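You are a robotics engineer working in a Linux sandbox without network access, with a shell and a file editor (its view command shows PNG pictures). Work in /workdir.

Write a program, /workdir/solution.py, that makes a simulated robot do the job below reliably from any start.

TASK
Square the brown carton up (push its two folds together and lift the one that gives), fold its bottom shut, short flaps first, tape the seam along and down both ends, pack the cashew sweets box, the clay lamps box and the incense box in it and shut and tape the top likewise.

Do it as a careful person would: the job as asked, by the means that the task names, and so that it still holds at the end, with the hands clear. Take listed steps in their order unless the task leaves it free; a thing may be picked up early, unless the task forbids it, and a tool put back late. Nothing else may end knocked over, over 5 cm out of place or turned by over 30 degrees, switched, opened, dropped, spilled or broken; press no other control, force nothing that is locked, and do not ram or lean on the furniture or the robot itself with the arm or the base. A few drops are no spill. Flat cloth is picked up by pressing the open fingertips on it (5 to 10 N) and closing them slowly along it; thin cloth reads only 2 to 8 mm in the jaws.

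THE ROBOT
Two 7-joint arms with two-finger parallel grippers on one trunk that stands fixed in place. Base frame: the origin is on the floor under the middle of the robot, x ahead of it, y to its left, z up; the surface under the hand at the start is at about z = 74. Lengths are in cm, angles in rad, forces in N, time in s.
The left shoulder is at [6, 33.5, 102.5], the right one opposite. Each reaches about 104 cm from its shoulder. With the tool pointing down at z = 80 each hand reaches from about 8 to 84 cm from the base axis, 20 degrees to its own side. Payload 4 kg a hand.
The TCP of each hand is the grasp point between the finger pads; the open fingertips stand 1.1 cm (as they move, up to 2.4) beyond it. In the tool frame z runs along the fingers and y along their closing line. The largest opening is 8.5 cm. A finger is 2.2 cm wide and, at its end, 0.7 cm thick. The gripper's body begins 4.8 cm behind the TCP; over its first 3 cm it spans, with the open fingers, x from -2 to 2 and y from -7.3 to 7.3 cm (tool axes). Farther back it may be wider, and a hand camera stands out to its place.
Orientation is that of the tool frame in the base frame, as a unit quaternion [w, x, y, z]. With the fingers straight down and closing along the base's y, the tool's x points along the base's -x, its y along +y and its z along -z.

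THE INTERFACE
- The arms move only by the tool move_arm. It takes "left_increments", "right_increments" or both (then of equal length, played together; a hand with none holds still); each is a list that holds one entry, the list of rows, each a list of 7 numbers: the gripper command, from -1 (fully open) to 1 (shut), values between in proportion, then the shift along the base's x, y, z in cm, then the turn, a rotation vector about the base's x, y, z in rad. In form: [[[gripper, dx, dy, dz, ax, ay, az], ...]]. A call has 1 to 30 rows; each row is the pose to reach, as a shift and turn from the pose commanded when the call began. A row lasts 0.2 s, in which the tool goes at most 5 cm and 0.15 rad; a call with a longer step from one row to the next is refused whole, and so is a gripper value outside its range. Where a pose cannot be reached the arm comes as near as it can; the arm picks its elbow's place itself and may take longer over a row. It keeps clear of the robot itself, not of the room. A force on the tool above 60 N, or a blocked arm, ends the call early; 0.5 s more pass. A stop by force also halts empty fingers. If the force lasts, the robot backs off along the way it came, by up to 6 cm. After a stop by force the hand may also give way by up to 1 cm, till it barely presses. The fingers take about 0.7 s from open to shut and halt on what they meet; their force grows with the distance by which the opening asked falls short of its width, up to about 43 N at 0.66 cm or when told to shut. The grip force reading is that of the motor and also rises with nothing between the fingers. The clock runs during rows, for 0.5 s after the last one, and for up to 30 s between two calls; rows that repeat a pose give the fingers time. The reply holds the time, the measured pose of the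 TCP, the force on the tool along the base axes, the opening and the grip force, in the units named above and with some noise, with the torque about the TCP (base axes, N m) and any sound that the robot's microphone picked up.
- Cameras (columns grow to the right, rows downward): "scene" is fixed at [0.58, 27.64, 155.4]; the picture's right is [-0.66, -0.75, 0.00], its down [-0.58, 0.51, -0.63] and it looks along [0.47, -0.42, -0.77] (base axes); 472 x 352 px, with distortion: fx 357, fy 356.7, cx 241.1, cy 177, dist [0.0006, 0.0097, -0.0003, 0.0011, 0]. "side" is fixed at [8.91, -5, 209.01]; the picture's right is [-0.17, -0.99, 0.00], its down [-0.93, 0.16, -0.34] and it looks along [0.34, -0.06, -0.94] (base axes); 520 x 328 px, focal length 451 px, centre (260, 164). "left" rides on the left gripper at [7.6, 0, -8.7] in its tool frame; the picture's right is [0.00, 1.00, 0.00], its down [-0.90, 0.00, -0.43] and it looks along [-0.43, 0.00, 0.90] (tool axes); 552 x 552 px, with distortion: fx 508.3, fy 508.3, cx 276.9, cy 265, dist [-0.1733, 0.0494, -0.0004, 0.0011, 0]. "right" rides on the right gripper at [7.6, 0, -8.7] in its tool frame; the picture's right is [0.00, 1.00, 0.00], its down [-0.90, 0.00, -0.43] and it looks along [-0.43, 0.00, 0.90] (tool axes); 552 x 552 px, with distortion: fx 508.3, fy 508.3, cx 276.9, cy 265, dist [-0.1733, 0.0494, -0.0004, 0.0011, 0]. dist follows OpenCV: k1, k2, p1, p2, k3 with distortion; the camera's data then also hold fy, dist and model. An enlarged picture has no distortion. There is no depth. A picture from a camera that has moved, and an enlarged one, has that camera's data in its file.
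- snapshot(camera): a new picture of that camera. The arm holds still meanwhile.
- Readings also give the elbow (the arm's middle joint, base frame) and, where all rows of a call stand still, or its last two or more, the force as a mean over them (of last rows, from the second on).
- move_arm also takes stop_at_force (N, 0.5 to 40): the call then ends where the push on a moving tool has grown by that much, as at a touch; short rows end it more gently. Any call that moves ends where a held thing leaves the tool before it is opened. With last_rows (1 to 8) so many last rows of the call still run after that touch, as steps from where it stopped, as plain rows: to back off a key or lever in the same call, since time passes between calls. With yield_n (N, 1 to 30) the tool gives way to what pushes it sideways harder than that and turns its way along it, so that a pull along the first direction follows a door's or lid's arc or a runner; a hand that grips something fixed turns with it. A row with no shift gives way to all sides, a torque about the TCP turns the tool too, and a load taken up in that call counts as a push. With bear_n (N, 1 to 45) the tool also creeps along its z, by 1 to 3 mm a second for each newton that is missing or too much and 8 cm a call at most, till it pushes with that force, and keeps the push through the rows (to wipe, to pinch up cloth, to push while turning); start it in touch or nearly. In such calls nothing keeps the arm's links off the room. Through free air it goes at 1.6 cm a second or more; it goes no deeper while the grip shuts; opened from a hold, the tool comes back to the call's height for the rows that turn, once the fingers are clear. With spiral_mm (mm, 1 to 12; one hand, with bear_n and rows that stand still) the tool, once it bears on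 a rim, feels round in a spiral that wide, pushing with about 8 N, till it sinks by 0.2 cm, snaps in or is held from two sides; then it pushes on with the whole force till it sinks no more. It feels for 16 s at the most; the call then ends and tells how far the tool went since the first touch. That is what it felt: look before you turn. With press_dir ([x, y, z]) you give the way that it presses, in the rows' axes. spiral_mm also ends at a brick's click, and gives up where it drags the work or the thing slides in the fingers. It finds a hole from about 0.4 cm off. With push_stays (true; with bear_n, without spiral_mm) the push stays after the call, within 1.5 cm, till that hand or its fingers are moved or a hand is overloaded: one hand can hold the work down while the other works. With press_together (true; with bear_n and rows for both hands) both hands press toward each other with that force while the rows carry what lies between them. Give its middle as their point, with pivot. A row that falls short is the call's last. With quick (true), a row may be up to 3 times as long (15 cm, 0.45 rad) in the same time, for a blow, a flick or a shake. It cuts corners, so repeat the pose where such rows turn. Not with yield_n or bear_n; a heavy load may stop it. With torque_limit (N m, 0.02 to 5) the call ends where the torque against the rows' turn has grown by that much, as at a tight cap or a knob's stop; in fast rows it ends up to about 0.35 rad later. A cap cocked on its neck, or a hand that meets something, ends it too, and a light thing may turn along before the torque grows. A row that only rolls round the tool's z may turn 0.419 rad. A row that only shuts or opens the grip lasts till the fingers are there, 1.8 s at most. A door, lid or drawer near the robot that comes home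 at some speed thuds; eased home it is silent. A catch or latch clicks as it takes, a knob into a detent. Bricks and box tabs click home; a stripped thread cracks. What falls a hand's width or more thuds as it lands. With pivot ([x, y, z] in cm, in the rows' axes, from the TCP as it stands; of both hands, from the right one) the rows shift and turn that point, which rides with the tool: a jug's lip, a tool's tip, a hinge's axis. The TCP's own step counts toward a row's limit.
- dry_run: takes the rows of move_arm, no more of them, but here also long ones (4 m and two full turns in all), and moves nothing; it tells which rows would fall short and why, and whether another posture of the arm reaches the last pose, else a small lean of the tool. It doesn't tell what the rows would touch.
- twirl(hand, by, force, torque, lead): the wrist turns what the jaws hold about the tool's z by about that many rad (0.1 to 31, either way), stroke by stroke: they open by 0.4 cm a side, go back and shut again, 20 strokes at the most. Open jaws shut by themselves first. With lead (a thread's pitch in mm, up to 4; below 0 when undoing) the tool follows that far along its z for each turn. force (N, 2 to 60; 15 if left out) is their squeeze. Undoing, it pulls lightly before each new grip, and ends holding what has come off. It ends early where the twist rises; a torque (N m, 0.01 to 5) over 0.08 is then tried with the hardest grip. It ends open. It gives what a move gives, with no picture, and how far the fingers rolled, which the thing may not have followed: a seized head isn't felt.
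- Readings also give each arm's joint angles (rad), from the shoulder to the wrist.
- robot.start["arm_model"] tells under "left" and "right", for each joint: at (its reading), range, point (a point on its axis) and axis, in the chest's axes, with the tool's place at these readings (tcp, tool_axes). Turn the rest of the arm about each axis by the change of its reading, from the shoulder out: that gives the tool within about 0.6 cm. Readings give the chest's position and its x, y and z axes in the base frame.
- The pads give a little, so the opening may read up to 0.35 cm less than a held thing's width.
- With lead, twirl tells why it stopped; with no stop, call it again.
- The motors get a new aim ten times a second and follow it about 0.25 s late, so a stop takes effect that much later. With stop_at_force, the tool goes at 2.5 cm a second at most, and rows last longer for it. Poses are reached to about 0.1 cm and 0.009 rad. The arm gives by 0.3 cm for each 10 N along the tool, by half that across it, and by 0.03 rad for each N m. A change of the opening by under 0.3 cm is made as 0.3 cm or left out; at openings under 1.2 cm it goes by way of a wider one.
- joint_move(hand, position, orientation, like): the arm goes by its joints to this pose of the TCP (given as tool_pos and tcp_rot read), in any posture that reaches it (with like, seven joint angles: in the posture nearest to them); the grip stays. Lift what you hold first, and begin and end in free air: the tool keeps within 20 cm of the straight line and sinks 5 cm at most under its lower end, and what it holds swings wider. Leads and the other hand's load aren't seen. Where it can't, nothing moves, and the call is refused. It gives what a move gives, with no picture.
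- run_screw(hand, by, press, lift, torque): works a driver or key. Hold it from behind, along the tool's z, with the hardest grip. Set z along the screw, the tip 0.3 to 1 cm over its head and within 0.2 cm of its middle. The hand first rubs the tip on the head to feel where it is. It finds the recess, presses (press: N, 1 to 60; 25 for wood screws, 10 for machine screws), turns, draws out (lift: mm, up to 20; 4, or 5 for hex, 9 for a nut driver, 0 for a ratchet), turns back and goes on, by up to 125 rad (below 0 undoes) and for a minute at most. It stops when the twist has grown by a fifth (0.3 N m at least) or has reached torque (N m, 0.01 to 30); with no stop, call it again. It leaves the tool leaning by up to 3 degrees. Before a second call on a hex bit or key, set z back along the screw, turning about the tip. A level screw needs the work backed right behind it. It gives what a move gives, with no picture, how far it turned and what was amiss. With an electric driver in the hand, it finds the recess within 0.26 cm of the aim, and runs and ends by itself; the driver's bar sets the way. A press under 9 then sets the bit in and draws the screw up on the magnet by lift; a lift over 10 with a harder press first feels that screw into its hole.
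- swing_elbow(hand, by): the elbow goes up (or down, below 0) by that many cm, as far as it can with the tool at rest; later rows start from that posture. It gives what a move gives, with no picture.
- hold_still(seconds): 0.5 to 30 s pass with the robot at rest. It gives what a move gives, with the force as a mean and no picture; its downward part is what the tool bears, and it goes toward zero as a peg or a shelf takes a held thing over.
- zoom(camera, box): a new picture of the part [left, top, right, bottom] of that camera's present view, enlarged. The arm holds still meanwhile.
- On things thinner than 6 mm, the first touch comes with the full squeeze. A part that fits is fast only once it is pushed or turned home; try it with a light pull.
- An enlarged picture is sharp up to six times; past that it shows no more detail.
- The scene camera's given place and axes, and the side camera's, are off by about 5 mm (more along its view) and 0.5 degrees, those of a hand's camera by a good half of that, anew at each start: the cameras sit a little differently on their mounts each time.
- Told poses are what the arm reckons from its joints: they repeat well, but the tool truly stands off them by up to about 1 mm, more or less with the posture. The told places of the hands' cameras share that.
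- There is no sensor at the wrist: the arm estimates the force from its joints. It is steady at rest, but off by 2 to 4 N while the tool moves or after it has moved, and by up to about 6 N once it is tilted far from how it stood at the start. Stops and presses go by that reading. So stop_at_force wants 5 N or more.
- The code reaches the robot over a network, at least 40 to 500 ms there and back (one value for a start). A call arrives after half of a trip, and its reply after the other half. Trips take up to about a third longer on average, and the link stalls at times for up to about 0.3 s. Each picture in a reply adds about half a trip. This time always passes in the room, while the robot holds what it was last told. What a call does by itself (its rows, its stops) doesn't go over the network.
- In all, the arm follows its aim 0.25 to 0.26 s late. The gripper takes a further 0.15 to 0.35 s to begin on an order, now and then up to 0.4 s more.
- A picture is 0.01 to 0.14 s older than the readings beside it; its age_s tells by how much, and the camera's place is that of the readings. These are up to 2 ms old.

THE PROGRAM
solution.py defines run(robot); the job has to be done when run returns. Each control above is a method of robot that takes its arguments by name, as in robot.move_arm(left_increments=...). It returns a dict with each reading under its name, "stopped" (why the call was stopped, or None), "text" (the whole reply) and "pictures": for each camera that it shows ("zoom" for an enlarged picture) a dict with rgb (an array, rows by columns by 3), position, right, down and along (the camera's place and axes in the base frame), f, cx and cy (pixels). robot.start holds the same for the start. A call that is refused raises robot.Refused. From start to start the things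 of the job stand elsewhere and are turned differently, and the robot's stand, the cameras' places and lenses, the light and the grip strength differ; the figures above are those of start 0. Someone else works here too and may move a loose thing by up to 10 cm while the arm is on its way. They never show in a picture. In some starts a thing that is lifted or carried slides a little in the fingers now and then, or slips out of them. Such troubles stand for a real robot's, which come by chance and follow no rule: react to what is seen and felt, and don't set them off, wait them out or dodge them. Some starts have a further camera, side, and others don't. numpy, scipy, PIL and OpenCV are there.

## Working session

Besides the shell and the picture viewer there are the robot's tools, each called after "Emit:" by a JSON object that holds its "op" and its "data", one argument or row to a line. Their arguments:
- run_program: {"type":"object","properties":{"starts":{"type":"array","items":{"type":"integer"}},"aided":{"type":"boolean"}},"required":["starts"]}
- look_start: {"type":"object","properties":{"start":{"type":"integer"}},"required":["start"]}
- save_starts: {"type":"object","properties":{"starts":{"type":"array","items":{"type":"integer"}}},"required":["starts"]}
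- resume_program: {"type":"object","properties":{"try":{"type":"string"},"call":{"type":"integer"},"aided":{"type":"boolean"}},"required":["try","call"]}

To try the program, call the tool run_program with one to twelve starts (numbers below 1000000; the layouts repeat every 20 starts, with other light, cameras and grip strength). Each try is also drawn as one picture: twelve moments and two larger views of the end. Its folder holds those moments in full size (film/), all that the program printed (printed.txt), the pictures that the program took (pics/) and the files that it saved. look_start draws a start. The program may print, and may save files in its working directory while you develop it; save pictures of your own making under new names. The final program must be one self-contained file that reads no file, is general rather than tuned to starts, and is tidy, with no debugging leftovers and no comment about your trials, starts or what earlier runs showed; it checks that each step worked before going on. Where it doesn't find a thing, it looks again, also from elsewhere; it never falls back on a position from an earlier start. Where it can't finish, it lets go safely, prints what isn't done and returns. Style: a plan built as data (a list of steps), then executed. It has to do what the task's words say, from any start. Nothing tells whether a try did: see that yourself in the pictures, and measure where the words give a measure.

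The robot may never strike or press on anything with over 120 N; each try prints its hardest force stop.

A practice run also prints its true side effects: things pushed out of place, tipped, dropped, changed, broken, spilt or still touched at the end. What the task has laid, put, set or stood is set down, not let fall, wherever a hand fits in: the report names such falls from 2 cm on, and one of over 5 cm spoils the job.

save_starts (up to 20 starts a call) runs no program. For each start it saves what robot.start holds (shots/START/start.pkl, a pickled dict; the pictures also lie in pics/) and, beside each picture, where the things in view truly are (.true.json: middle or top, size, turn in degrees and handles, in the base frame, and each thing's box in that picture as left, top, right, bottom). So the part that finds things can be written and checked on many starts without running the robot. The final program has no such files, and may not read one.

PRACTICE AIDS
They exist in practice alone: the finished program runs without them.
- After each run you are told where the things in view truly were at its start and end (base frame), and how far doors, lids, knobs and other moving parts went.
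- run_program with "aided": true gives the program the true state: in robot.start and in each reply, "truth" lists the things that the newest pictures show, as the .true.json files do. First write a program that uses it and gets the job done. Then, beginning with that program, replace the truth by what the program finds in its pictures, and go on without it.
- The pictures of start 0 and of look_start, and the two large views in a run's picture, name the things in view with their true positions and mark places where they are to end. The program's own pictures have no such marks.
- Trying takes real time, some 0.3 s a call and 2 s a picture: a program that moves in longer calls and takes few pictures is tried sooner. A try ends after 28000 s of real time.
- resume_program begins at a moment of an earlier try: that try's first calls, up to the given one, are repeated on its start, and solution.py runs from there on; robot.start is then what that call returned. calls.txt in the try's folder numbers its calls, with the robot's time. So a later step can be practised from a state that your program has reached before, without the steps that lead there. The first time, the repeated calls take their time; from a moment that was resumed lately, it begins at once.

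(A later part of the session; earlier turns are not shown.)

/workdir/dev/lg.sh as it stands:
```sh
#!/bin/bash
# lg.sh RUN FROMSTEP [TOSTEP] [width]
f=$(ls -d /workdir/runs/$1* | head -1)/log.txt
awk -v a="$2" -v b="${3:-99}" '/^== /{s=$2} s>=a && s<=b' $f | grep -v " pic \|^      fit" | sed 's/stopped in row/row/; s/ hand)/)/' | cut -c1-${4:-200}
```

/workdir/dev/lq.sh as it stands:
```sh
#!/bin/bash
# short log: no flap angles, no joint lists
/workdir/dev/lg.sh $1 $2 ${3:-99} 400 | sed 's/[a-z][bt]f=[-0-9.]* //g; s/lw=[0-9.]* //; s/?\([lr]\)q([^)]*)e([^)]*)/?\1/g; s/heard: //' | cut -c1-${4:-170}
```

```bash
cd /workdir/dev; ./lq.sh 046_start2 0 99 200 | tail -50; ls ../runs/046_start2/pics | tail -30; cat ../runs/046_start2/printed.txt | tail
```

```text
128 241s travel:516 R(54.1,-56.5,101.0)F(1,1,-0)w8.5 | C(42.3,-10.6,87.6)-147,90
   seen find_gun True (45.8,-53.6,-95.0)0,0 err(0.05,0.01,1.0)
130 243s travel:516 R(41.9,-54.9,100.9)F(1,1,0)w8.5 | C(42.3,-10.6,87.6)-147,90
   seen find_gun True (45.8,-53.6,-95.2)0,0 err(-0.02,0.01,0.8)
   TRUE [45.8, -53.6, 76.9] -96.0 0
132 247s close_on_handle:1260 R(44.6,-48.4,82.8)F(-0,-1,1)w5.5 | C(42.3,-10.6,87.6)-147,90
133 249s close_on_handle:1261 R(44.5,-48.4,77.2)F(-0,-2,0)w5.5 | C(42.3,-10.6,87.6)-147,90
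134 251s close_on_handle:1263 R(44.5,-48.4,77.2)F(-1,-1,-0)w2.2 | C(42.3,-10.6,87.6)-147,90
   HELD rtg (5.4,-1.8,2.6) 0
135 255s set_gun_right:1284 R(46.3,-57.6,79.4)F(1,-0,-0)w2.2 | C(42.3,-10.6,87.6)-147,90
136 256s set_down:891 R(46.3,-57.6,79.4)F(-1,-0,-1)w2.2 | C(42.3,-10.6,87.6)-147,90 ! row 2 (right): TOUCH
137 258s set_down:893 R(46.3,-57.7,79.3)F(-0,-1,1)w4.7 | C(42.3,-10.6,87.6)-147,90
138 260s set_gun_right:1289 R(46.3,-57.7,95.4)F(-1,-1,0)w4.7 | C(42.3,-10.6,87.6)-147,90
139 262s travel:516 R(47.0,-61.4,100.8)F(1,-0,1)w8.5 | C(42.3,-10.6,87.6)-147,90
   seen find_gun True (51.4,-60.2,-44.5)0,0 err(0.01,-0.01,0.5)
   TRUE [51.4, -60.2, 76.9] -45.0 0
141 264s close_on_handle:1260 R(46.6,-58.0,82.6)F(0,-1,0)w5.5 | C(42.3,-10.6,87.6)-147,90
142 266s close_on_handle:1261 R(46.7,-58.0,77.1)F(1,-0,1)w5.5 | C(42.3,-10.6,87.6)-147,90
143 268s close_on_handle:1263 R(46.7,-58.0,77.1)F(0,-1,1)w2.2 | C(42.3,-10.6,87.6)-147,90
   HELD rtg (5.2,-1.8,0.6) 7
144 271s set_gun_right:1284 R(46.2,-62.3,79.2)F(-2,-0,-1)w2.2 | C(42.3,-10.6,87.6)-147,90 ?r
   HELD rtg (4.9,-1.8,0.1) 0
145 273s set_down:891 R(46.2,-62.3,77.1)F(-1,-0,-0)w2.2 | C(42.3,-10.6,87.6)-147,90 ?r ! row 6 (right): TOUCH
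146 274s set_down:893 R(46.2,-62.2,77.1)F(-1,-0,0)w4.6 | C(42.3,-10.6,87.6)-147,90 ?r
147 277s set_gun_right:1289 R(46.1,-62.2,93.1)F(0,-1,1)w4.6 | C(42.3,-10.6,87.6)-147,90
148 279s travel:516 R(49.7,-61.2,100.8)F(0,1,0)w8.5 | C(42.3,-10.6,87.6)-147,90
   seen find_gun True (51.0,-60.0,5.6)0,0 err(0.09,0.09,0.6)
   TRUE [50.9, -60.1, 76.9] 5.0 0
150 281s close_on_handle:1260 R(46.2,-62.1,82.7)F(-1,0,1)w5.5 | C(42.3,-10.6,87.6)-147,90 ?r
151 284s close_on_handle:1261 R(46.1,-62.2,77.2)F(0,0,2)w5.5 | C(42.3,-10.6,87.6)-147,90 ?r
152 286s close_on_handle:1263 R(46.1,-62.2,77.2)F(-0,-0,1)w2.2 | C(42.3,-10.6,87.6)-147,90 ?r
   HELD rtg (5.1,-1.7,0.8) 108
153 290s probe:1711 R(50.1,-55.0,88.7)F(-1,6,-1)w2.2 | C(42.3,-10.6,87.6)-147,90 ?r ! the right forearm leant on something, up to 26 N row 18 (right): the arm was blocked (forearm on something outside
TROUBLE row 18 (right): the arm was blocked (forearm on something outside); the commanded pose is now the measured one
154 293s back_off:1486 L(50.8,-2.7,117.7)F(-1,1,2)w8.5 R(50.1,-55.1,118.1)F(-2,5,-2)w2.2 | C(42.3,-10.6,87.6)-147,90 ?r
DROPPED
   HELD rtg (-12.5,16.6,18.8) 90
155 297s travel:516 R(51.0,-61.0,100.9)F(-0,1,0)w8.5 | C(42.3,-10.6,87.6)-147,90 ! thud
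   seen find_gun False 
157 299s travel:516 R(44.8,-55.0,119.0)F(2,1,2)w8.5 | C(42.3,-10.6,87.6)-147,90
   seen find_gun False 
   HELD rtg (-22.1,16.0,34.2) 90
159 301s travel:516 R(54.7,-61.9,119.0)F(1,2,1)w8.5 | C(42.3,-10.6,87.6)-147,90
   seen find_gun False 
161 304s travel:516 R(36.9,-62.0,118.9)F(0,1,1)w8.5 | C(42.3,-10.6,87.6)-147,90
   seen find_gun False 
163 307s travel:516 R(48.8,-42.0,118.9)F(-0,1,2)w8.5 | C(42.3,-10.6,87.6)-147,90
   seen find_gun False 
165 309s back_off:1486 L(50.9,-2.7,117.7)F(-2,0,2)w8.5 R(48.8,-42.0,118.9)F(0,1,1)w8.5 | C(42.3,-10.6,87.6)-147,90
   seen see_hold False (-5.0,-1.7,3.2) 0.0
150_right.json
150_right.png
152_right.json
152_right.png
161_right.json
161_right.png
163_right.json
163_right.png
173_right.json
173_right.png
184_right.json
184_right.png
192_right.json
192_right.png
194_right.json
194_right.png
196_right.json
196_right.png
198_right.json
198_right.png
200_right.json
200_right.png
203_right.json
203_right.png
204_scene.json
204_scene.png
take the tape gun for the bottom: the tape gun is not to be seen
FAILED step 7 take the tape gun for the bottom at call 167, 308.9 s
```

View /workdir/runs/046_start2/film.png

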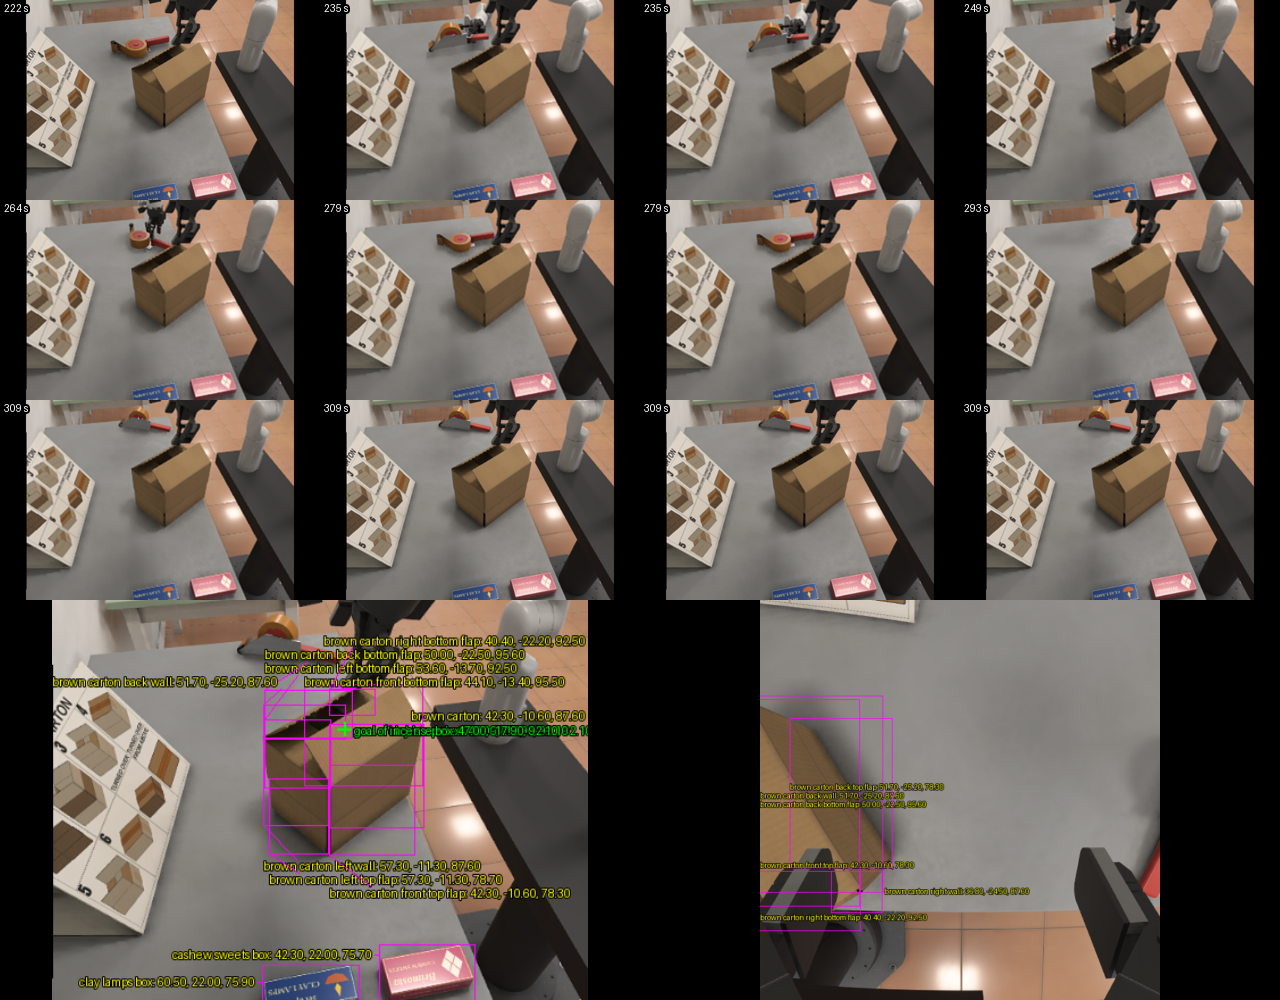

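```bash
cd /workdir/dev; cat src/g_tape.py
```

```text
# ---------------------------------------------------------------- the tape

GUN_HOLD = Aim(GUN_GRIP, rot(Y, -45) @ DOWN, SHUT)    # the right hand in the gun's frame
HANDLE_WIDTH, HANDLE_HEIGHT = 2.2, 3.2
RIGHTING = {0: (0, 0), 90: (-55, -3), 180: (78, -8), 270: (62, 0)}    # by roll: roll on so far, let go at this pitch
TAPE_DOWN = 4.7                     # how far down each end the roller goes
WALL_PRESS, TOP_PRESS = 1.3, 0.6    # how far the roller is aimed into the card
TAPE_CONTRAST = 0.22
UP_TILT, DOWN_TILT = 10, 52         # of the handle, going up the first end and down the second


def gun_look(place):
    return above(Place(*place.world(vec(3, -1, 0))[:2], np.clip(place.turn, -30, 20)), 38)


def rolling(job, roller, tilt, place=None):
    """The aim that has the gun's roller at a point of the carton's frame, its handle tilted ahead."""
    hold, axes = job.holds["right"], rot(X, tilt) @ np.column_stack([-Z, Y, X])
    return (place or job.carton).holding(Aim(roller + axes @ (hold.at - GUN_ROLLER), axes @ hold.axes, SHUT))


def gun_ready(job):
    site = job.tape_site
    return rolling(job, 12 * Z, 15, Place(site.x + 2, site.y - 27, -90))


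def see_held_gun(job):
    return job.see_hold("right", "tape gun", [GUN_HUB], job.holds["right"])


def look_at_gun(job):
    for _ in range(4):
        expected = job.gun
        if not job.find_gun(job.views_from(right=gun_look(expected))):
            job.see_gun()
        if job.gun.distance(expected) < 2:
            return job.gun
    raise Trouble("the tape gun is not where it was seen")


def gun_is_handy(job):
    wrist = job.gun.world(GUN_HOLD.at - HAND_LENGTH * GUN_HOLD.axes[:, 2])
    return not job.gun.roll and -30 < job.gun.turn < 22 and job.gun.y < job.tape_site.y - 26 \
        and wrist[0] > 10 and np.linalg.norm(wrist - LEFT_SHOULDER * (1, -1, 1)) > 24.3


def close_on_handle(job, grip):
    arms = job.arms
    arms.move(right=[grip.shifted(12 * Z), grip.shifted(5.5 * Z)])
    if arms.touch(8.0, right=-5.5 * Z) and arms.aims["right"].at[2] > grip.at[2] + 0.5:
        raise Trouble("the fingers met something above the tape gun's handle")
    arms.grip("right", SHUT)
    if abs(arms.pose("right").opening - (HANDLE_HEIGHT if job.gun.roll % 180 else HANDLE_WIDTH)) > 0.5:
        arms.grip("right", grip.opening)
        raise Trouble("the tape gun's handle is not between the fingers")
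    arms.holding["right"] = "tape gun"


def set_gun_right(job):
    """Take a fallen or strayed gun to a free spot, and turn and tip it one move toward lying handy."""
    arms, gun = job.arms, job.gun
    roll, pitch = RIGHTING[gun.roll]
    turn = wrapped((-15 if roll > 0 else 5) - gun.turn)
    if abs(turn) > 100:
        turn, roll, pitch = turn / 2, 0, gun.pitch
    heading = wrapped(gun.turn + turn / 2 + 20, 180) - 20 - turn / 2
    grip = Aim(gun.world(GUN_GRIP), rot(Z, heading) @ DOWN, 5.5)
    grip = grip.shifted(max(0, TABLE + 3 - grip.at[2]) * Z)
    close_on_handle(job, grip)
    hold = job.holds["right"] = Aim(gun.local(grip.at), gun.axes.T @ grip.axes, SHUT)
    spot = replace(gun, x=job.tape_site.x + 4, y=job.tape_site.y - 42)
    goal = GunPlace(spot.x, spot.y, gun.turn + turn, gun.roll + roll, pitch).holding(hold)
    arms.move(STEADY, right=[place.holding(hold).shifted(2.5 * Z) for place in
                             (gun, spot, replace(spot, turn=gun.turn + turn, roll=gun.roll + roll / 3))]
              + [goal.shifted(2 * Z)])
    set_down(job, "right", 2.6, 4.6)
    job.gun, away = spot, arms.aims["right"].shifted(-6 * goal.axes[:, 2])
    arms.move(STEADY, right=[away, away.shifted(10 * Z)])


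def grasp_gun(job):
    arms = job.arms
    for _ in range(6):
        look_at_gun(job)
        if gun_is_handy(job):
            break
        set_gun_right(job)
    else:
        raise Trouble("the tape gun does not come to lie hub up")
    grip, job.holds["right"] = job.gun.holding(GUN_HOLD).opened(5.5), GUN_HOLD
    job.gun_home = job.gun_home or job.gun
    close_on_handle(job, grip)
    if not holds_gun(job):
        set_down(job, "right", 0.1, grip.opening)
        raise Trouble("the tape gun does not sit well in the fingers")
    arms.shift(SLOW, right=2 * Z)
    arms.move(right=[aim.opened(SHUT) for aim in (grip.shifted(12 * Z), gun_look(job.gun))])


def sits_well(job):
    hold = job.holds["right"]
    return abs(lean_of(hold) - lean_of(GUN_HOLD)) < 9 and np.linalg.norm(hold.at - GUN_HOLD.at) < 1.5


def take_gun(job):
    if job.arms.holding["right"] and not holds_gun(job):
        return_gun(job)
    if not job.arms.holding["right"]:
        grasp_gun(job)
    job.arms.travel(right=gun_ready(job))


def holds_gun(job):
    return bool(job.arms.holding["right"]) and see_held_gun(job) and sits_well(job)


def return_gun(job):
    arms = job.arms
    if not arms.holding["right"]:
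        grasp_gun(job)
    arms.travel(right=gun_look(job.gun_home).opened(SHUT))
    see_held_gun(job)
    home = job.gun_home.holding(job.holds["right"])
    arms.move(right=[home.shifted(12 * Z), home.shifted(3 * Z)])
    set_down(job, "right", 3.6, 5.5)
    job.gun = job.gun_home
    arms.move(right=[home.opened(5.5).shifted(12 * Z), gun_look(job.gun)])


def gun_is_back(job):
    if job.arms.holding["right"]:
        return False
    if not job.find_gun(job.views_from(right=gun_look(job.gun_home))):
        job.see_gun()
    if job.gun.distance(job.gun_home) < 3 and abs(wrapped(job.gun.turn - job.gun_home.turn)) < 15:
        job.gun_home = None
    return job.gun_home is None


def tape_seam(job):
    """With the left hand holding the flaps shut, roll tape up one end, along the seam and down the other."""
    arms = job.arms
    job.see_carton()
    harder = 1.25 ** job.tape_passes[job.posture]
    wall_press, top_press = harder * WALL_PRESS, harder * TOP_PRESS
    job.tape_passes[job.posture] += 1
    carton, top = job.carton, job.posture.top
    wall, over, low = END + CARD / 2 + ROLLER_RADIUS, top + ROLLER_RADIUS, top - TAPE_DOWN

    def roll(speed, tilt, *points):
        """Take the roller through points (y, z); gives where it then is."""
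        tilts = np.broadcast_to(tilt, len(points))
        arms.move(speed, right=[rolling(job, vec(0, *point), tilt) for point, tilt in zip(points, tilts)])
        hand, hold = arms.pose("right"), job.holds["right"]
        return carton.local(hand.at + hand.axes @ hold.axes.T @ (GUN_ROLLER - hold.at))[1:]

    def astride(height, turn):
        return carton.aim(vec(0, -5, top + height), rot(Z, turn) @ rot(Y, -30) @ DOWN, OPEN)

    near_flap = carton.aim(vec(-6.3, 0, top + 0.3), rot(Z, -28) @ rot(Y, -46) @ DOWN, 6.5)
    arms.move(left=[astride(12, 65), astride(6.5, 65)])
    press_down(job, astride(0.1, 40), 26)

    arms.move(right=[rolling(job, vec(14, 2, top + 4), 30), rolling(job, vec(0, wall + 2.5, top + 3), 25),
                     rolling(job, vec(0, wall + 2.5, low), UP_TILT)])
    if not holds_gun(job):
        raise Trouble("the tape gun has turned in the fingers")
    first, _ = roll(SLOW, UP_TILT, (wall - 0.8, low))
    _, level = roll(CREEP, UP_TILT, (first - wall_press, low), (first - wall_press, over - top_press - 0.2),
                    (first - 3, over - top_press)) - (0, top_press)
    roll(CREEP, UP_TILT, (first - 3, level), (3.5, level))

    arms.shift(SLOW, left=2.5 * Z)
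    arms.move(left=[carton.aim(vec(-5, -9, top + 4), rot(Y, -12) @ DOWN, 6.5),
                    near_flap.shifted(carton.axes @ vec(-2, -5, 4)), near_flap.shifted(2 * Z)])
    press_down(job, near_flap, 26)

    second = first - 2 * wall
    along = sweep(3.5, second + 1.2, 0.35)
    roll(2 * CREEP, np.interp(-along, [-3.5, 10], [UP_TILT, DOWN_TILT]), *[(y, level) for y in along])
    second, _ = roll(CREEP, DOWN_TILT, (second - 0.6, level), (second - 0.6, top - 1.4), (second + 1.0, top - 1.4))
    roll(CREEP, DOWN_TILT, (second + wall_press, top - 1.1), (second + wall_press, low))
    snaps = arms.sounds.count("snap")
    for tilt in sweep(DOWN_TILT - 4, 24, 4):
        if arms.sounds.count("snap") == snaps:
            roll(SLOW, tilt, (second + 0.5, low + 0.4))
    roll(STEADY, 40, (second - 4, low + 1), (second - 4, top))
    arms.shift(SLOW, left=2.5 * Z)
    arms.move(left=[near_flap.shifted(12 * Z)], right=[gun_ready(job)])


def tape_contrast(job, view, ys, zs):
    """How much the card's colour in the seam's plane differs from that to both sides, at each y and z."""
    def colour(xs):
        points = job.carton.world(block(xs, ys, zs)).reshape(len(xs), -1, 3)
        return np.log(np.median(sample(view.rgb, view.pixels(points)), axis=0) + 0.02)

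    across = np.linspace(-1.2, 1.2, 13)
    return abs(colour(across) - (colour(across - 4.6) + colour(across + 4.6)) / 2).sum(1)


def seam_is_taped(job):
    job.flaps = TENTED
    contrast = tape_contrast(job, job.see_carton()[0], np.arange(-11, 12, 2), [job.posture.top])
    if min(job.folds[2:]) > 65 and contrast.min() > TAPE_CONTRAST:
        job.flaps = CLOSED
    return job.flaps == CLOSED


def see_tape_ends(job):
    carton, top = job.carton, job.posture.top
    views = job.views_from(**{hand: looking(carton.world(vec(3, side * (END + 21), top + 22)),
                                            carton.world(vec(0, side * END, top))) for hand, side in SIDES.items()})
    job.tape_ends = [tape_contrast(job, view, [side * (END + CARD / 2)], top - vec(1.0, 2.6, 4.2))
                     for view, side in zip(views, SIDES.values())]


def ends_are_taped(job):
    return np.min(job.tape_ends) > TAPE_CONTRAST
```

```bash
cd /workdir/dev; cat mont.py; python3 mont.py 046_start2 420 3 pics/194_right.png pics/196_right.png pics/198_right.png fit_158_tg21.jpg fit_160_tg23.jpg fit_162_tg21.jpg; cat /tmp/g.py; cat off.py
```

```text
import sys,glob,os
from PIL import Image,ImageDraw
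# usage: mont.py run [size] [cols] [pattern...]
run=sys.argv[1]
run=sorted(glob.glob('/workdir/runs/*'))[-1] if run=='last' else glob.glob(f'/workdir/runs/{run}*')[0]
S=int(sys.argv[2]) if len(sys.argv)>2 else 480
C=int(sys.argv[3]) if len(sys.argv)>3 else 3
fs=[f for f in sorted(glob.glob(run+'/pics/*.png')) if '/000_' not in f]
if len(sys.argv)>4: fs=[f for p in sys.argv[4:] for f in sorted(glob.glob(run+'/'+p))]
ims=[Image.open(f) for f in fs]
H=max(int(i.height*S/i.width) for i in ims)
m=Image.new('RGB',(S*min(C,len(ims)),H*((len(ims)+C-1)//C)))
for k,(f,i) in enumerate(zip(fs,ims)):
    j=i.convert('RGB').resize((S,int(i.height*S/i.width)),Image.LANCZOS); ImageDraw.Draw(j).text((2,2),os.path.basename(f),fill=(255,255,0))
    m.paste(j,((k%C)*S,(k//C)*H))
m.save('/workdir/v/a.png'); print(run,len(ims),m.size)
/workdir/runs/046_start2 6 (1260, 840)
exec(open('/workdir/dev/off.py').read())
by=pics_by_call('043_start2')
for c in (121,130,132,134,136,138):
    v=view('043_start2',by[c]); print(c,[(f,np.round(r[0],1) if r[1]>.6 else '',round(float(r[1]),2)) for f in GUN_FALLS for r in [fit_fallen_gun([v],*f)]])
import pickle,json,glob,sys
from PIL import Image
exec(open('/workdir/dev/main.py').read())
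np.set_printoptions(precision=2,suppress=True,linewidth=200)
def load(run,name):
    d=glob.glob(f'/workdir/runs/{run}*')[0]
    p=json.load(open(f'{d}/pics/{name}.json')); p={k:(np.array(v) if isinstance(v,list) else v) for k,v in p.items()}
    p['rgb']=np.array(Image.open(f'{d}/pics/{name}.png').convert('RGB'))
    st=pickle.load(open(sorted(glob.glob(d+'/state_*.pkl'))[-1],'rb'))[1][0]
    return p,st
def view(run,name):
    p,st=load(run,name); return View(p,*st['cameras'][name.split('_')[1]])
def draw(v,name,parts,scale=1):
    im=(v.rgb*120).clip(0,255).astype(np.uint8).copy()
    im[cv2.morphologyEx(v.masks[name],cv2.MORPH_GRADIENT,np.ones((2,2)))>0]=(255,255,255)
    im=cv2.resize(im,None,fx=scale,fy=scale)
    for p in v.outline(parts)[0]@v.pixels(np.vstack(parts)): cv2.circle(im,tuple((p*scale).round().astype(int)),1,(0,255,0),-1)
    return im
def show(*ims): cv2.imwrite('/workdir/v/a.png',np.hstack(ims)[...,::-1])
def hand_of(run,name):
    p,_=load(run,name); h=name.split('_')[1]; s=pickle.load(open(f"/workdir/shots/{int(run.split('start')[1])}/start.pkl",'rb'))
    R=Rotation.from_quat(np.roll(s[h+'_tcp_rot'],-1)).as_matrix(); q=s['pictures'][h]
    A=np.column_stack([p[k] for k in ('right','down','along')])@np.column_stack([q[k] for k in ('right','down','along')]).T@R
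    return Aim(p['position']-A@((np.array(q['position'])-s[h+'_tool_pos'])@R),A,0)
def pics_by_call(run):
    d=glob.glob(f'/workdir/runs/{run}*')[0]
    calls=[l.split()[0] for l in open(d+'/log.txt') if re.match(r'\d+ pic (left|right)',l)]
    names=[f.split('/')[-1][:-5] for f in sorted(glob.glob(d+'/pics/*_[lr]*.json')) if '/000_' not in f]
    return dict(zip(map(int,calls),names))
```

```bash
cd /workdir/dev; cat src/a_base.py src/b_vision.py
```

```text
"""Square a flat carton up, shut and tape its bottom, pack three boxes, shut and tape its top.

Lengths are in cm, angles in degrees and forces in N. A thing's own frame has its origin on the
table under its middle; the carton's has x across its seam and y along it, toward the left hand.
"""
import re
from collections import Counter
from dataclasses import astuple, dataclass, replace
from functools import partial
from itertools import product
from typing import Callable

import cv2
import numpy as np
from scipy.spatial.transform import Rotation

X, Y, Z = np.eye(3)
TABLE = 74.0
SIDES = {"left": 1, "right": -1}
OPEN, SHUT = 8.5, 0.0


class Trouble(Exception):
    """A step did not go as it should."""


# ---------------------------------------------------------------- geometry

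def vec(*values):
    return np.array(values, float)


def unit(vector):
    return np.asarray(vector, float) / np.linalg.norm(vector)


def rot(axis, angle):
    return Rotation.from_rotvec(np.radians(angle) * axis).as_matrix()


def turn_between(start, end):
    return Rotation.from_matrix(end @ start.T).as_rotvec()


def wrapped(angle, period=360):
    return (angle + period / 2) % period - period / 2


def sweep(start, end, step=5.0):
    """Evenly spaced values after start, up to and with end."""
    return np.linspace(start, end, max(1, int(np.ceil(abs(end - start) / step))) + 1)[1:]


DOWN = np.column_stack([X, -Y, -Z])


def outward(side, lean):
    """A hand leaning out to its own side, with its camera on the outside."""
    return rot(X, -side * lean) @ rot(Z, side * 90) @ DOWN


def finger_length(opening):
    return np.interp(opening, [0, 2, 4, 6, 7.5, OPEN], [2.4, 2.4, 2.22, 1.87, 1.46, 1.1])


@dataclass(frozen=True)
class Aim:
    """A pose of a hand's TCP, with the opening of its fingers."""
    at: np.ndarray
    axes: np.ndarray
    opening: float

    @property
    def tip(self):
        return self.at + finger_length(self.opening) * self.axes[:, 2]

    def shifted(self, by):
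        return replace(self, at=self.at + by)

    def opened(self, opening):
        return replace(self, opening=opening)


@dataclass(frozen=True)
class Place:
    """Where a thing stands on the table and how it is turned."""
    x: float
    y: float
    turn: float = 0.0

    @property
    def origin(self):
        return vec(self.x, self.y, TABLE)

    @property
    def axes(self):
        return rot(Z, self.turn)

    def world(self, points):
        return self.origin + np.asarray(points, float) @ self.axes.T

    def local(self, points):
        return (points - self.origin) @ self.axes

    def aim(self, tip, axes, opening=SHUT):
        """The aim that has the fingertips at a point of this frame."""
        return Aim(self.world(tip - finger_length(opening) * axes[:, 2]), self.axes @ axes, opening)

    def holding(self, hold):
        """The aim that has a thing at this place, given the hand's pose in the thing's frame."""
        return Aim(self.world(hold.at), self.axes @ hold.axes, hold.opening)

    def distance(self, other):
        return np.hypot(self.x - other.x, self.y - other.y)

    def way_to(self, other):
        start, end = vec(self.x, self.y, self.turn), vec(other.x, other.y, other.turn)
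        share = 5.0 / max(5.0, abs(other.turn - self.turn))
        return [Place(*(start + part * (end - start))) for part in sweep(0, 1, share)]


# ---------------------------------------------------------------- the things

CARD = 0.35
END, FLANK = 12.2, 8.68                # from the carton's middle to its short and its long walls
SHORT_HINGE, LONG_HINGE = 4.7, 5.05    # from the middle of the walls to the flaps' hinges
FLAP = 8.5
FOLD = 20.5                            # from the middle of the flat carton to its folds
END_WALL = 17.0

BOXES = {"cashew sweets box": (13.0, 5.6, 3.4),
         "clay lamps box": (13.5, 5.2, 3.8),
         "incense box": (15.0, 4.2, 2.4)}
FRAME_SHARE = 0.14                     # of a top's width, taken by its printed frame

# Hue, half its range and least saturation, once the table is made grey.
COLOURS = {"carton": (36.5, 9, 0.25),
           "tape gun": (4, 9, 0.3),
           "tape gun and roll": (17, 22, 0.35),
           "cashew sweets box": (339, 15, 0.13),
           "clay lamps box": (220, 22, 0.2),
           "incense box": (122, 38, 0.17)}

# The tape gun's frame: x from the handle to the roller, y toward the blade, z along the roll.
GUN_ROLLER, ROLLER_RADIUS = vec(14.15, -5.05, 2.9), 1.2
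GUN_GRIP = vec(-5.0, -1.7, 3.2)


def block(xs, ys, zs):
    return np.array(list(product(xs, ys, zs)), float)


def disc(x, y, z, radius):
    angles = np.radians(np.arange(0, 360, 12))
    return vec(x, y, z) + radius * np.column_stack([np.cos(angles), np.sin(angles), 0 * angles])


def box_block(size):
    length, width, height = size
    return block((-length / 2, length / 2), (-width / 2, width / 2), (0, height))


GUN_HUB = disc(3.6, 0.85, 5.45, 3.55)
GUN_ROLL = np.vstack([disc(3.6, 0.85, z, 5.4) for z in (0.5, 5.3)])
GUN_HANDLE = block((-15.2, -1.9), (-2.8, -0.6), (1.6, 4.8))
GUN_BODY = np.vstack([GUN_ROLL, GUN_HANDLE, GUN_HUB, disc(3.6, -1.0, 0, 3.2),
                      *(disc(*GUN_ROLLER[:2], z, ROLLER_RADIUS) for z in (0.4, 5.4))])
GUN_FALLS = ((180, 0), (90, -7), (270, -21), (270, 48))    # the rolls and pitches at which a fallen gun rests
FLAT_CARTON = block((-13.5, 13.5), (0.15 - FOLD, FOLD - 0.15), (0.3, 1.0))


@dataclass(frozen=True)
class GunPlace(Place):
    """Where the tape gun rests, hub up or else rolled about its handle and pitched."""
    roll: float = 0.0
    pitch: float = 0.0

    @property
    def origin(self):
        return vec(self.x, self.y, TABLE - (GUN_BODY @ self.axes[2]).min())

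    @property
    def axes(self):
        return rot(Z, self.turn) @ rot(Y, self.pitch) @ rot(X, self.roll)


@dataclass(frozen=True)
class Posture:
    """How the squared carton rests; its flaps that count are those up, or those ahead when it lies."""
    tilt: float
    depth: float    # from the middle of the walls to the other end

    @property
    def waist(self):
        return FLANK + CARD / 2 if self.tilt else self.depth

    @property
    def top(self):
        return self.waist + LONG_HINGE + CARD / 2

    def shape(self, values):
        """Convex parts for x, y, turn, skew and the folds of the left, right, far and near flap."""
        skew, outer = np.radians(values[3]), CARD / 2
        flank, end = FLANK + outer, END + outer
        parts = [block((-flank, flank), (-end, end), (-self.depth, SHORT_HINGE + outer))]
        for out, fold in zip((Y, -Y, X, -X), values[4:]):
            half = (END if out[0] else FLANK) - 0.45
            flap = block((-half, half), (0, FLAP), (-outer, outer))
            parts.append(hinge(out) + flap @ [np.cross(Z, out), *flap_axes(out, fold)])
        pose = np.array([[np.cos(skew), -np.sin(skew), 0], Y, Z]) @ rot(Y, self.tilt).T
        return [Place(*values[:3]).world(part @ pose + self.waist * Z) for part in parts]


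TUBE = Posture(90, LONG_HINGE + FLAP)
BOTTOM_UP = Posture(0, LONG_HINGE + FLAP)
ON_ITS_SIDE = Posture(90, LONG_HINGE + CARD / 2)
UPRIGHT = Posture(0, LONG_HINGE + CARD / 2)


def hinge(out):
    """The middle of the hinge on the wall that faces out, from the middle of the walls."""
    return FLANK * out + LONG_HINGE * Z if out[0] else END * out + SHORT_HINGE * Z


def flap_axes(out, fold):
    """The direction from a flap's hinge to its edge, and the way its outer face looks."""
    sin, cos = np.sin(np.radians(fold)), np.cos(np.radians(fold))
    return cos * Z - sin * out, cos * out + sin * Z


def standing(parts):
    """The shape of a rigid thing, as a function of its x, y and turn."""
    return lambda values: [Place(*values).world(part) for part in parts]


# ---------------------------------------------------------------- seeing

CAMERA_AT = vec(7.6, 0, -8.7)
CAMERA_AXES = np.column_stack([Y, unit([-0.9, 0, -0.43]), unit([-0.43, 0, 0.9])])
PAD_OUTLINE = [(1.35, -2.5), (1.35, 0.65), (1.05, 0.95), (-0.7, 0.95), (-1.0, 0.65), (-1.0, -2.5)]


def looking(eye, target, up=X):
    """The aim that has a hand's camera at eye, looking at target."""
    along = unit(target - eye)
    right = unit(np.cross(along, up))
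    axes = np.column_stack([right, np.cross(along, right), along]) @ CAMERA_AXES.T
    return Aim(eye - axes @ CAMERA_AT, axes, OPEN)


def table_colour(picture):
    """The colour of the grey table, the least warm of the large areas in a picture from above."""
    rgb = cv2.blur(picture["rgb"].astype(np.float32), (7, 7))[::4, ::4].reshape(-1, 3) + 1
    rgb = rgb[rgb.sum(1) > 0.6 * np.median(rgb.sum(1))]
    warmth = np.log(rgb[:, 0] / rgb[:, 2])
    return np.median(rgb[abs(warmth - np.percentile(warmth, 20)) < 0.06], axis=0)


def closed(mask, size):
    return cv2.morphologyEx(mask, cv2.MORPH_CLOSE, np.ones((size, size)))


def opened(mask, size):
    return cv2.morphologyEx(mask, cv2.MORPH_OPEN, np.ones((size, size)))


def hull(points, like):
    return cv2.fillConvexPoly(np.zeros_like(like), cv2.convexHull(points), 1)


def with_print(mask, lit, off_table):
    """A box's colour, with its lettering and the light frame that is printed round its faces."""
    whole = mask.copy()
    for contour in cv2.findContours(closed(opened(mask & lit, 3), 15), cv2.RETR_EXTERNAL, cv2.CHAIN_APPROX_SIMPLE)[0]:
        body = hull(contour, mask)
        frame = round(FRAME_SHARE * cv2.distanceTransform(np.pad(body, 1), cv2.DIST_L2, 3).max())
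        within = opened(mask & body, frame | 1)
        if within.any():
            brush = cv2.getStructuringElement(cv2.MORPH_ELLIPSE, (2 * frame + 1,) * 2)
            whole |= body | cv2.dilate(hull(cv2.findNonZero(within), mask), brush) & off_table
    return closed(whole, 13)


class View:
    """A hand camera's picture, freed of distortion, colour cast and the error of its mount."""

    def __init__(self, picture, grey, mount):
        self.axes = np.column_stack([picture["right"], picture["down"], picture["along"]])
        self.eye = picture["position"] + self.axes @ mount
        self.focal, self.centre = 0.95 * picture["f"], vec(picture["cx"], picture["cy"]) - 0.5
        lens, plain = (np.array([[fx, 0, self.centre[0]], [0, fy, self.centre[1]], [0, 0, 1]])
                       for fx, fy in ((picture["f"], picture.get("fy", picture["f"])), (self.focal,) * 2))
        rgb = cv2.undistort(picture["rgb"], lens, np.array(picture.get("dist", [0.0] * 5)), None, plain)
        self.rgb = cv2.GaussianBlur(rgb.astype(np.float32), (0, 0), 1.0) / grey
        hue, saturation, value = cv2.split(cv2.cvtColor(self.rgb, cv2.COLOR_RGB2HSV))
        tinted = saturation * value > 0.05
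        off_table = closed(cv2.medianBlur(np.uint8(saturation * (value + 0.15) > 0.1), 5), 11)
        self.masks = {"fingers": cv2.medianBlur(np.uint8((value < 0.5) & (saturation * value < 0.1)), 5)}
        for name, (middle, half, least) in COLOURS.items():
            mask = (abs(wrapped(hue - middle)) < half) & (saturation > least) & tinted
            mask = closed(cv2.medianBlur(mask.astype(np.uint8), 3), 5)
            self.masks[name] = with_print(mask, 1 - self.masks["fingers"], off_table) if name in BOXES else mask

    def pixels(self, points):
        seen = (points - self.eye) @ self.axes
        return self.centre + self.focal * seen[..., :2] / np.maximum(seen[..., 2:], 1.0)

    def on_level(self, pixels, height):
        rays = np.column_stack([(pixels - self.centre) / self.focal, np.ones(len(pixels))]) @ self.axes.T
        return self.eye + rays * (TABLE + height - self.eye[2]) / np.minimum(rays[:, 2:], -0.05)

    def blobs(self, name, height, least_area, gap):
        """Middle and long axis of the largest patches of a colour, joined over gaps of so many cm."""
        scale = self.focal / (self.eye[2] - TABLE - height)
        mask = opened(self.masks[name], 3)
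        _, labels = cv2.connectedComponents(cv2.dilate(mask, np.ones((1 + int(gap * scale),) * 2)))
        labels *= mask
        areas = np.bincount(labels.ravel())[1:] / scale ** 2
        for label in np.argsort(-areas)[:3]:
            if areas[label] > least_area:
                points = self.on_level(np.argwhere(labels == label + 1)[:, ::-1], height)
                ground = ((points - self.eye) @ self.axes[:, 2]) ** 3
                axis = np.linalg.eigh(np.cov(points[:, :2].T, aweights=ground))[1][:, 1]
                yield (*np.average(points[:, :2], 0, ground), np.degrees(np.arctan2(axis[1], axis[0])))

    def outline(self, parts):
        """Points on the outline of convex parts, as weights of their corners, with outward normals."""
        corners = self.pixels(np.vstack(parts))
        covered = np.zeros(self.rgb.shape[:2], np.uint8)
        pick, first, weights, normals = np.eye(len(corners)), 0, [], []
        for part in parts:
            own = corners[first:first + len(part)].astype(np.float32)
            ring = first + cv2.convexHull(own, returnPoints=False)[:, 0]
            first += len(part)
            cv2.fillConvexPoly(covered, corners[ring].round().astype(np.int32), 1)
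            for start, end in zip(ring, np.roll(ring, -1)):
                edge = corners[end] - corners[start]
                count = min(round(np.linalg.norm(edge) / 7), 80)
                for share in (np.arange(count) + 0.5) / max(count, 1):
                    weights.append((1 - share) * pick[start] + share * pick[end])
                    normals.append(edge[::-1] * (1, -1) / np.hypot(*edge))
        weights, normals = np.reshape(weights, (-1, len(corners))), np.reshape(normals, (-1, 2))
        points = weights @ corners
        inside = ((points > 10) & (points < np.array(covered.shape[::-1]) - 10)).all(1)
        keep = inside & (sample(covered, points + 2.5 * normals) < 0.5)
        return weights[keep], normals[keep]

    def edges(self, name, points, normals, reach):
        """How far out from each point a colour ends, whether it does, and whether a finger hides it."""
        depth = 4 + reach // 3
        steps = np.arange(-reach - depth, reach + depth) + 0.5
        lines = points[:, None] + steps[:, None] * normals[:, None]
        sums = np.pad(np.cumsum(sample(self.masks[name], lines), axis=1), ((0, 0), (1, 0)))
        means = (sums[:, depth:] - sums[:, :-depth]) / depth
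        offsets = np.arange(-reach, reach + 1)
        strength = means[:, :-depth] - 1.5 * means[:, depth:] - 0.1 * abs(offsets) / reach
        found = strength.max(1) > 0.3
        hidden = ~found & (sample(self.masks["fingers"], points - 3 * normals) > 0.5) & (name != "fingers")
        return offsets[strength.argmax(1)], found, hidden


def sample(image, pixels):
    """The image's values at pixels, zero outside it."""
    columns, rows = np.moveaxis(np.round(pixels).astype(int), -1, 0)
    padded = np.pad(image, ((1, 1), (1, 1)) + ((0, 0),) * (image.ndim - 2))
    return padded[np.clip(rows + 1, 0, image.shape[0] + 1), np.clip(columns + 1, 0, image.shape[1] + 1)]


def fit(views, name, shape, guess, spread):
    """Adjust a shape's values till its outline lies on a colour's; also gives the share that does."""
    guess, spread = np.array(guess, float), np.array(spread, float)
    values = guess.copy()
    for reach in (30, 20, 12, 8, 5, 5):
        parts = shape(values)
        nudged = [np.vstack(shape(values + nudge)) for nudge in np.diag(spread / 100)]
        slopes, gaps, visible = [], [], 0
        for view in views:
            weights, normals = view.outline(parts)
            points = weights @ view.pixels(np.vstack(parts))
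            gap, found, hidden = view.edges(name, points, normals, reach)
            moved = [((weights @ view.pixels(corners) - points) * normals).sum(1) for corners in nudged]
            slopes.append(100 * np.column_stack(moved)[found])
            gaps.append(gap[found])
            visible += (~hidden).sum()
        slopes, gaps = np.vstack(slopes), np.concatenate(gaps)
        if len(gaps) < 10:
            return values, 0.0
        change = np.zeros(len(values))
        for slack in np.geomspace(reach, 1 + reach / 8, 5):
            trust = 0.1 / (1 + ((gaps - slopes @ change) / slack) ** 2)
            change = np.linalg.solve(slopes.T * trust @ slopes + np.eye(len(values)),
                                     slopes.T * trust @ gaps + (guess - values) / spread)
        values = values + change * spread
    return values, (abs(gaps - slopes @ change) < 3.5).sum() / visible


def best_fit(views, name, shape, guesses, spread):
    fits = [fit(views, name, shape, guess, spread) for guess in guesses]
    return max(fits, key=lambda result: result[1], default=(None, 0.0))


def mount_error(view, hand):
    """How far the camera sits from its told place, in its own axes, judged by the open finger pads."""
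    pads = [np.array([(x, side * OPEN / 2, z) for x, z in PAD_OUTLINE]) @ hand.axes.T + hand.at for side in (1, -1)]
    guesses = [(0, 0, depth) for depth in (0, -0.8, 0.8)]
    shift, match = best_fit([view], "fingers", lambda by: [pad - view.axes @ by for pad in pads], guesses, [0.5] * 3)
    return shift if match > 0.4 else np.zeros(3)


def first_edge(view, start, outward, length):
    """How far from start the first long straight edge crosses the table's plane, or the view ends."""
    steps, across = np.arange(0, length, 0.25), np.arange(-16, 16, 0.25)
    grid = start + steps[:, None, None] * outward + across[:, None] * np.cross(Z, outward)
    shade = np.log(cv2.blur(sample(view.rgb, view.pixels(grid)), (9, 3)) + 0.05)
    change = shade[4:] - shade[:-4]
    strength = np.percentile(abs(change[..., 1]) + 2 * abs(change[..., 0] - change[..., 2]), 20, axis=1)
    strong = np.flatnonzero(strength > 0.05)
    return steps[strong[0] + 4] if len(strong) else length
```

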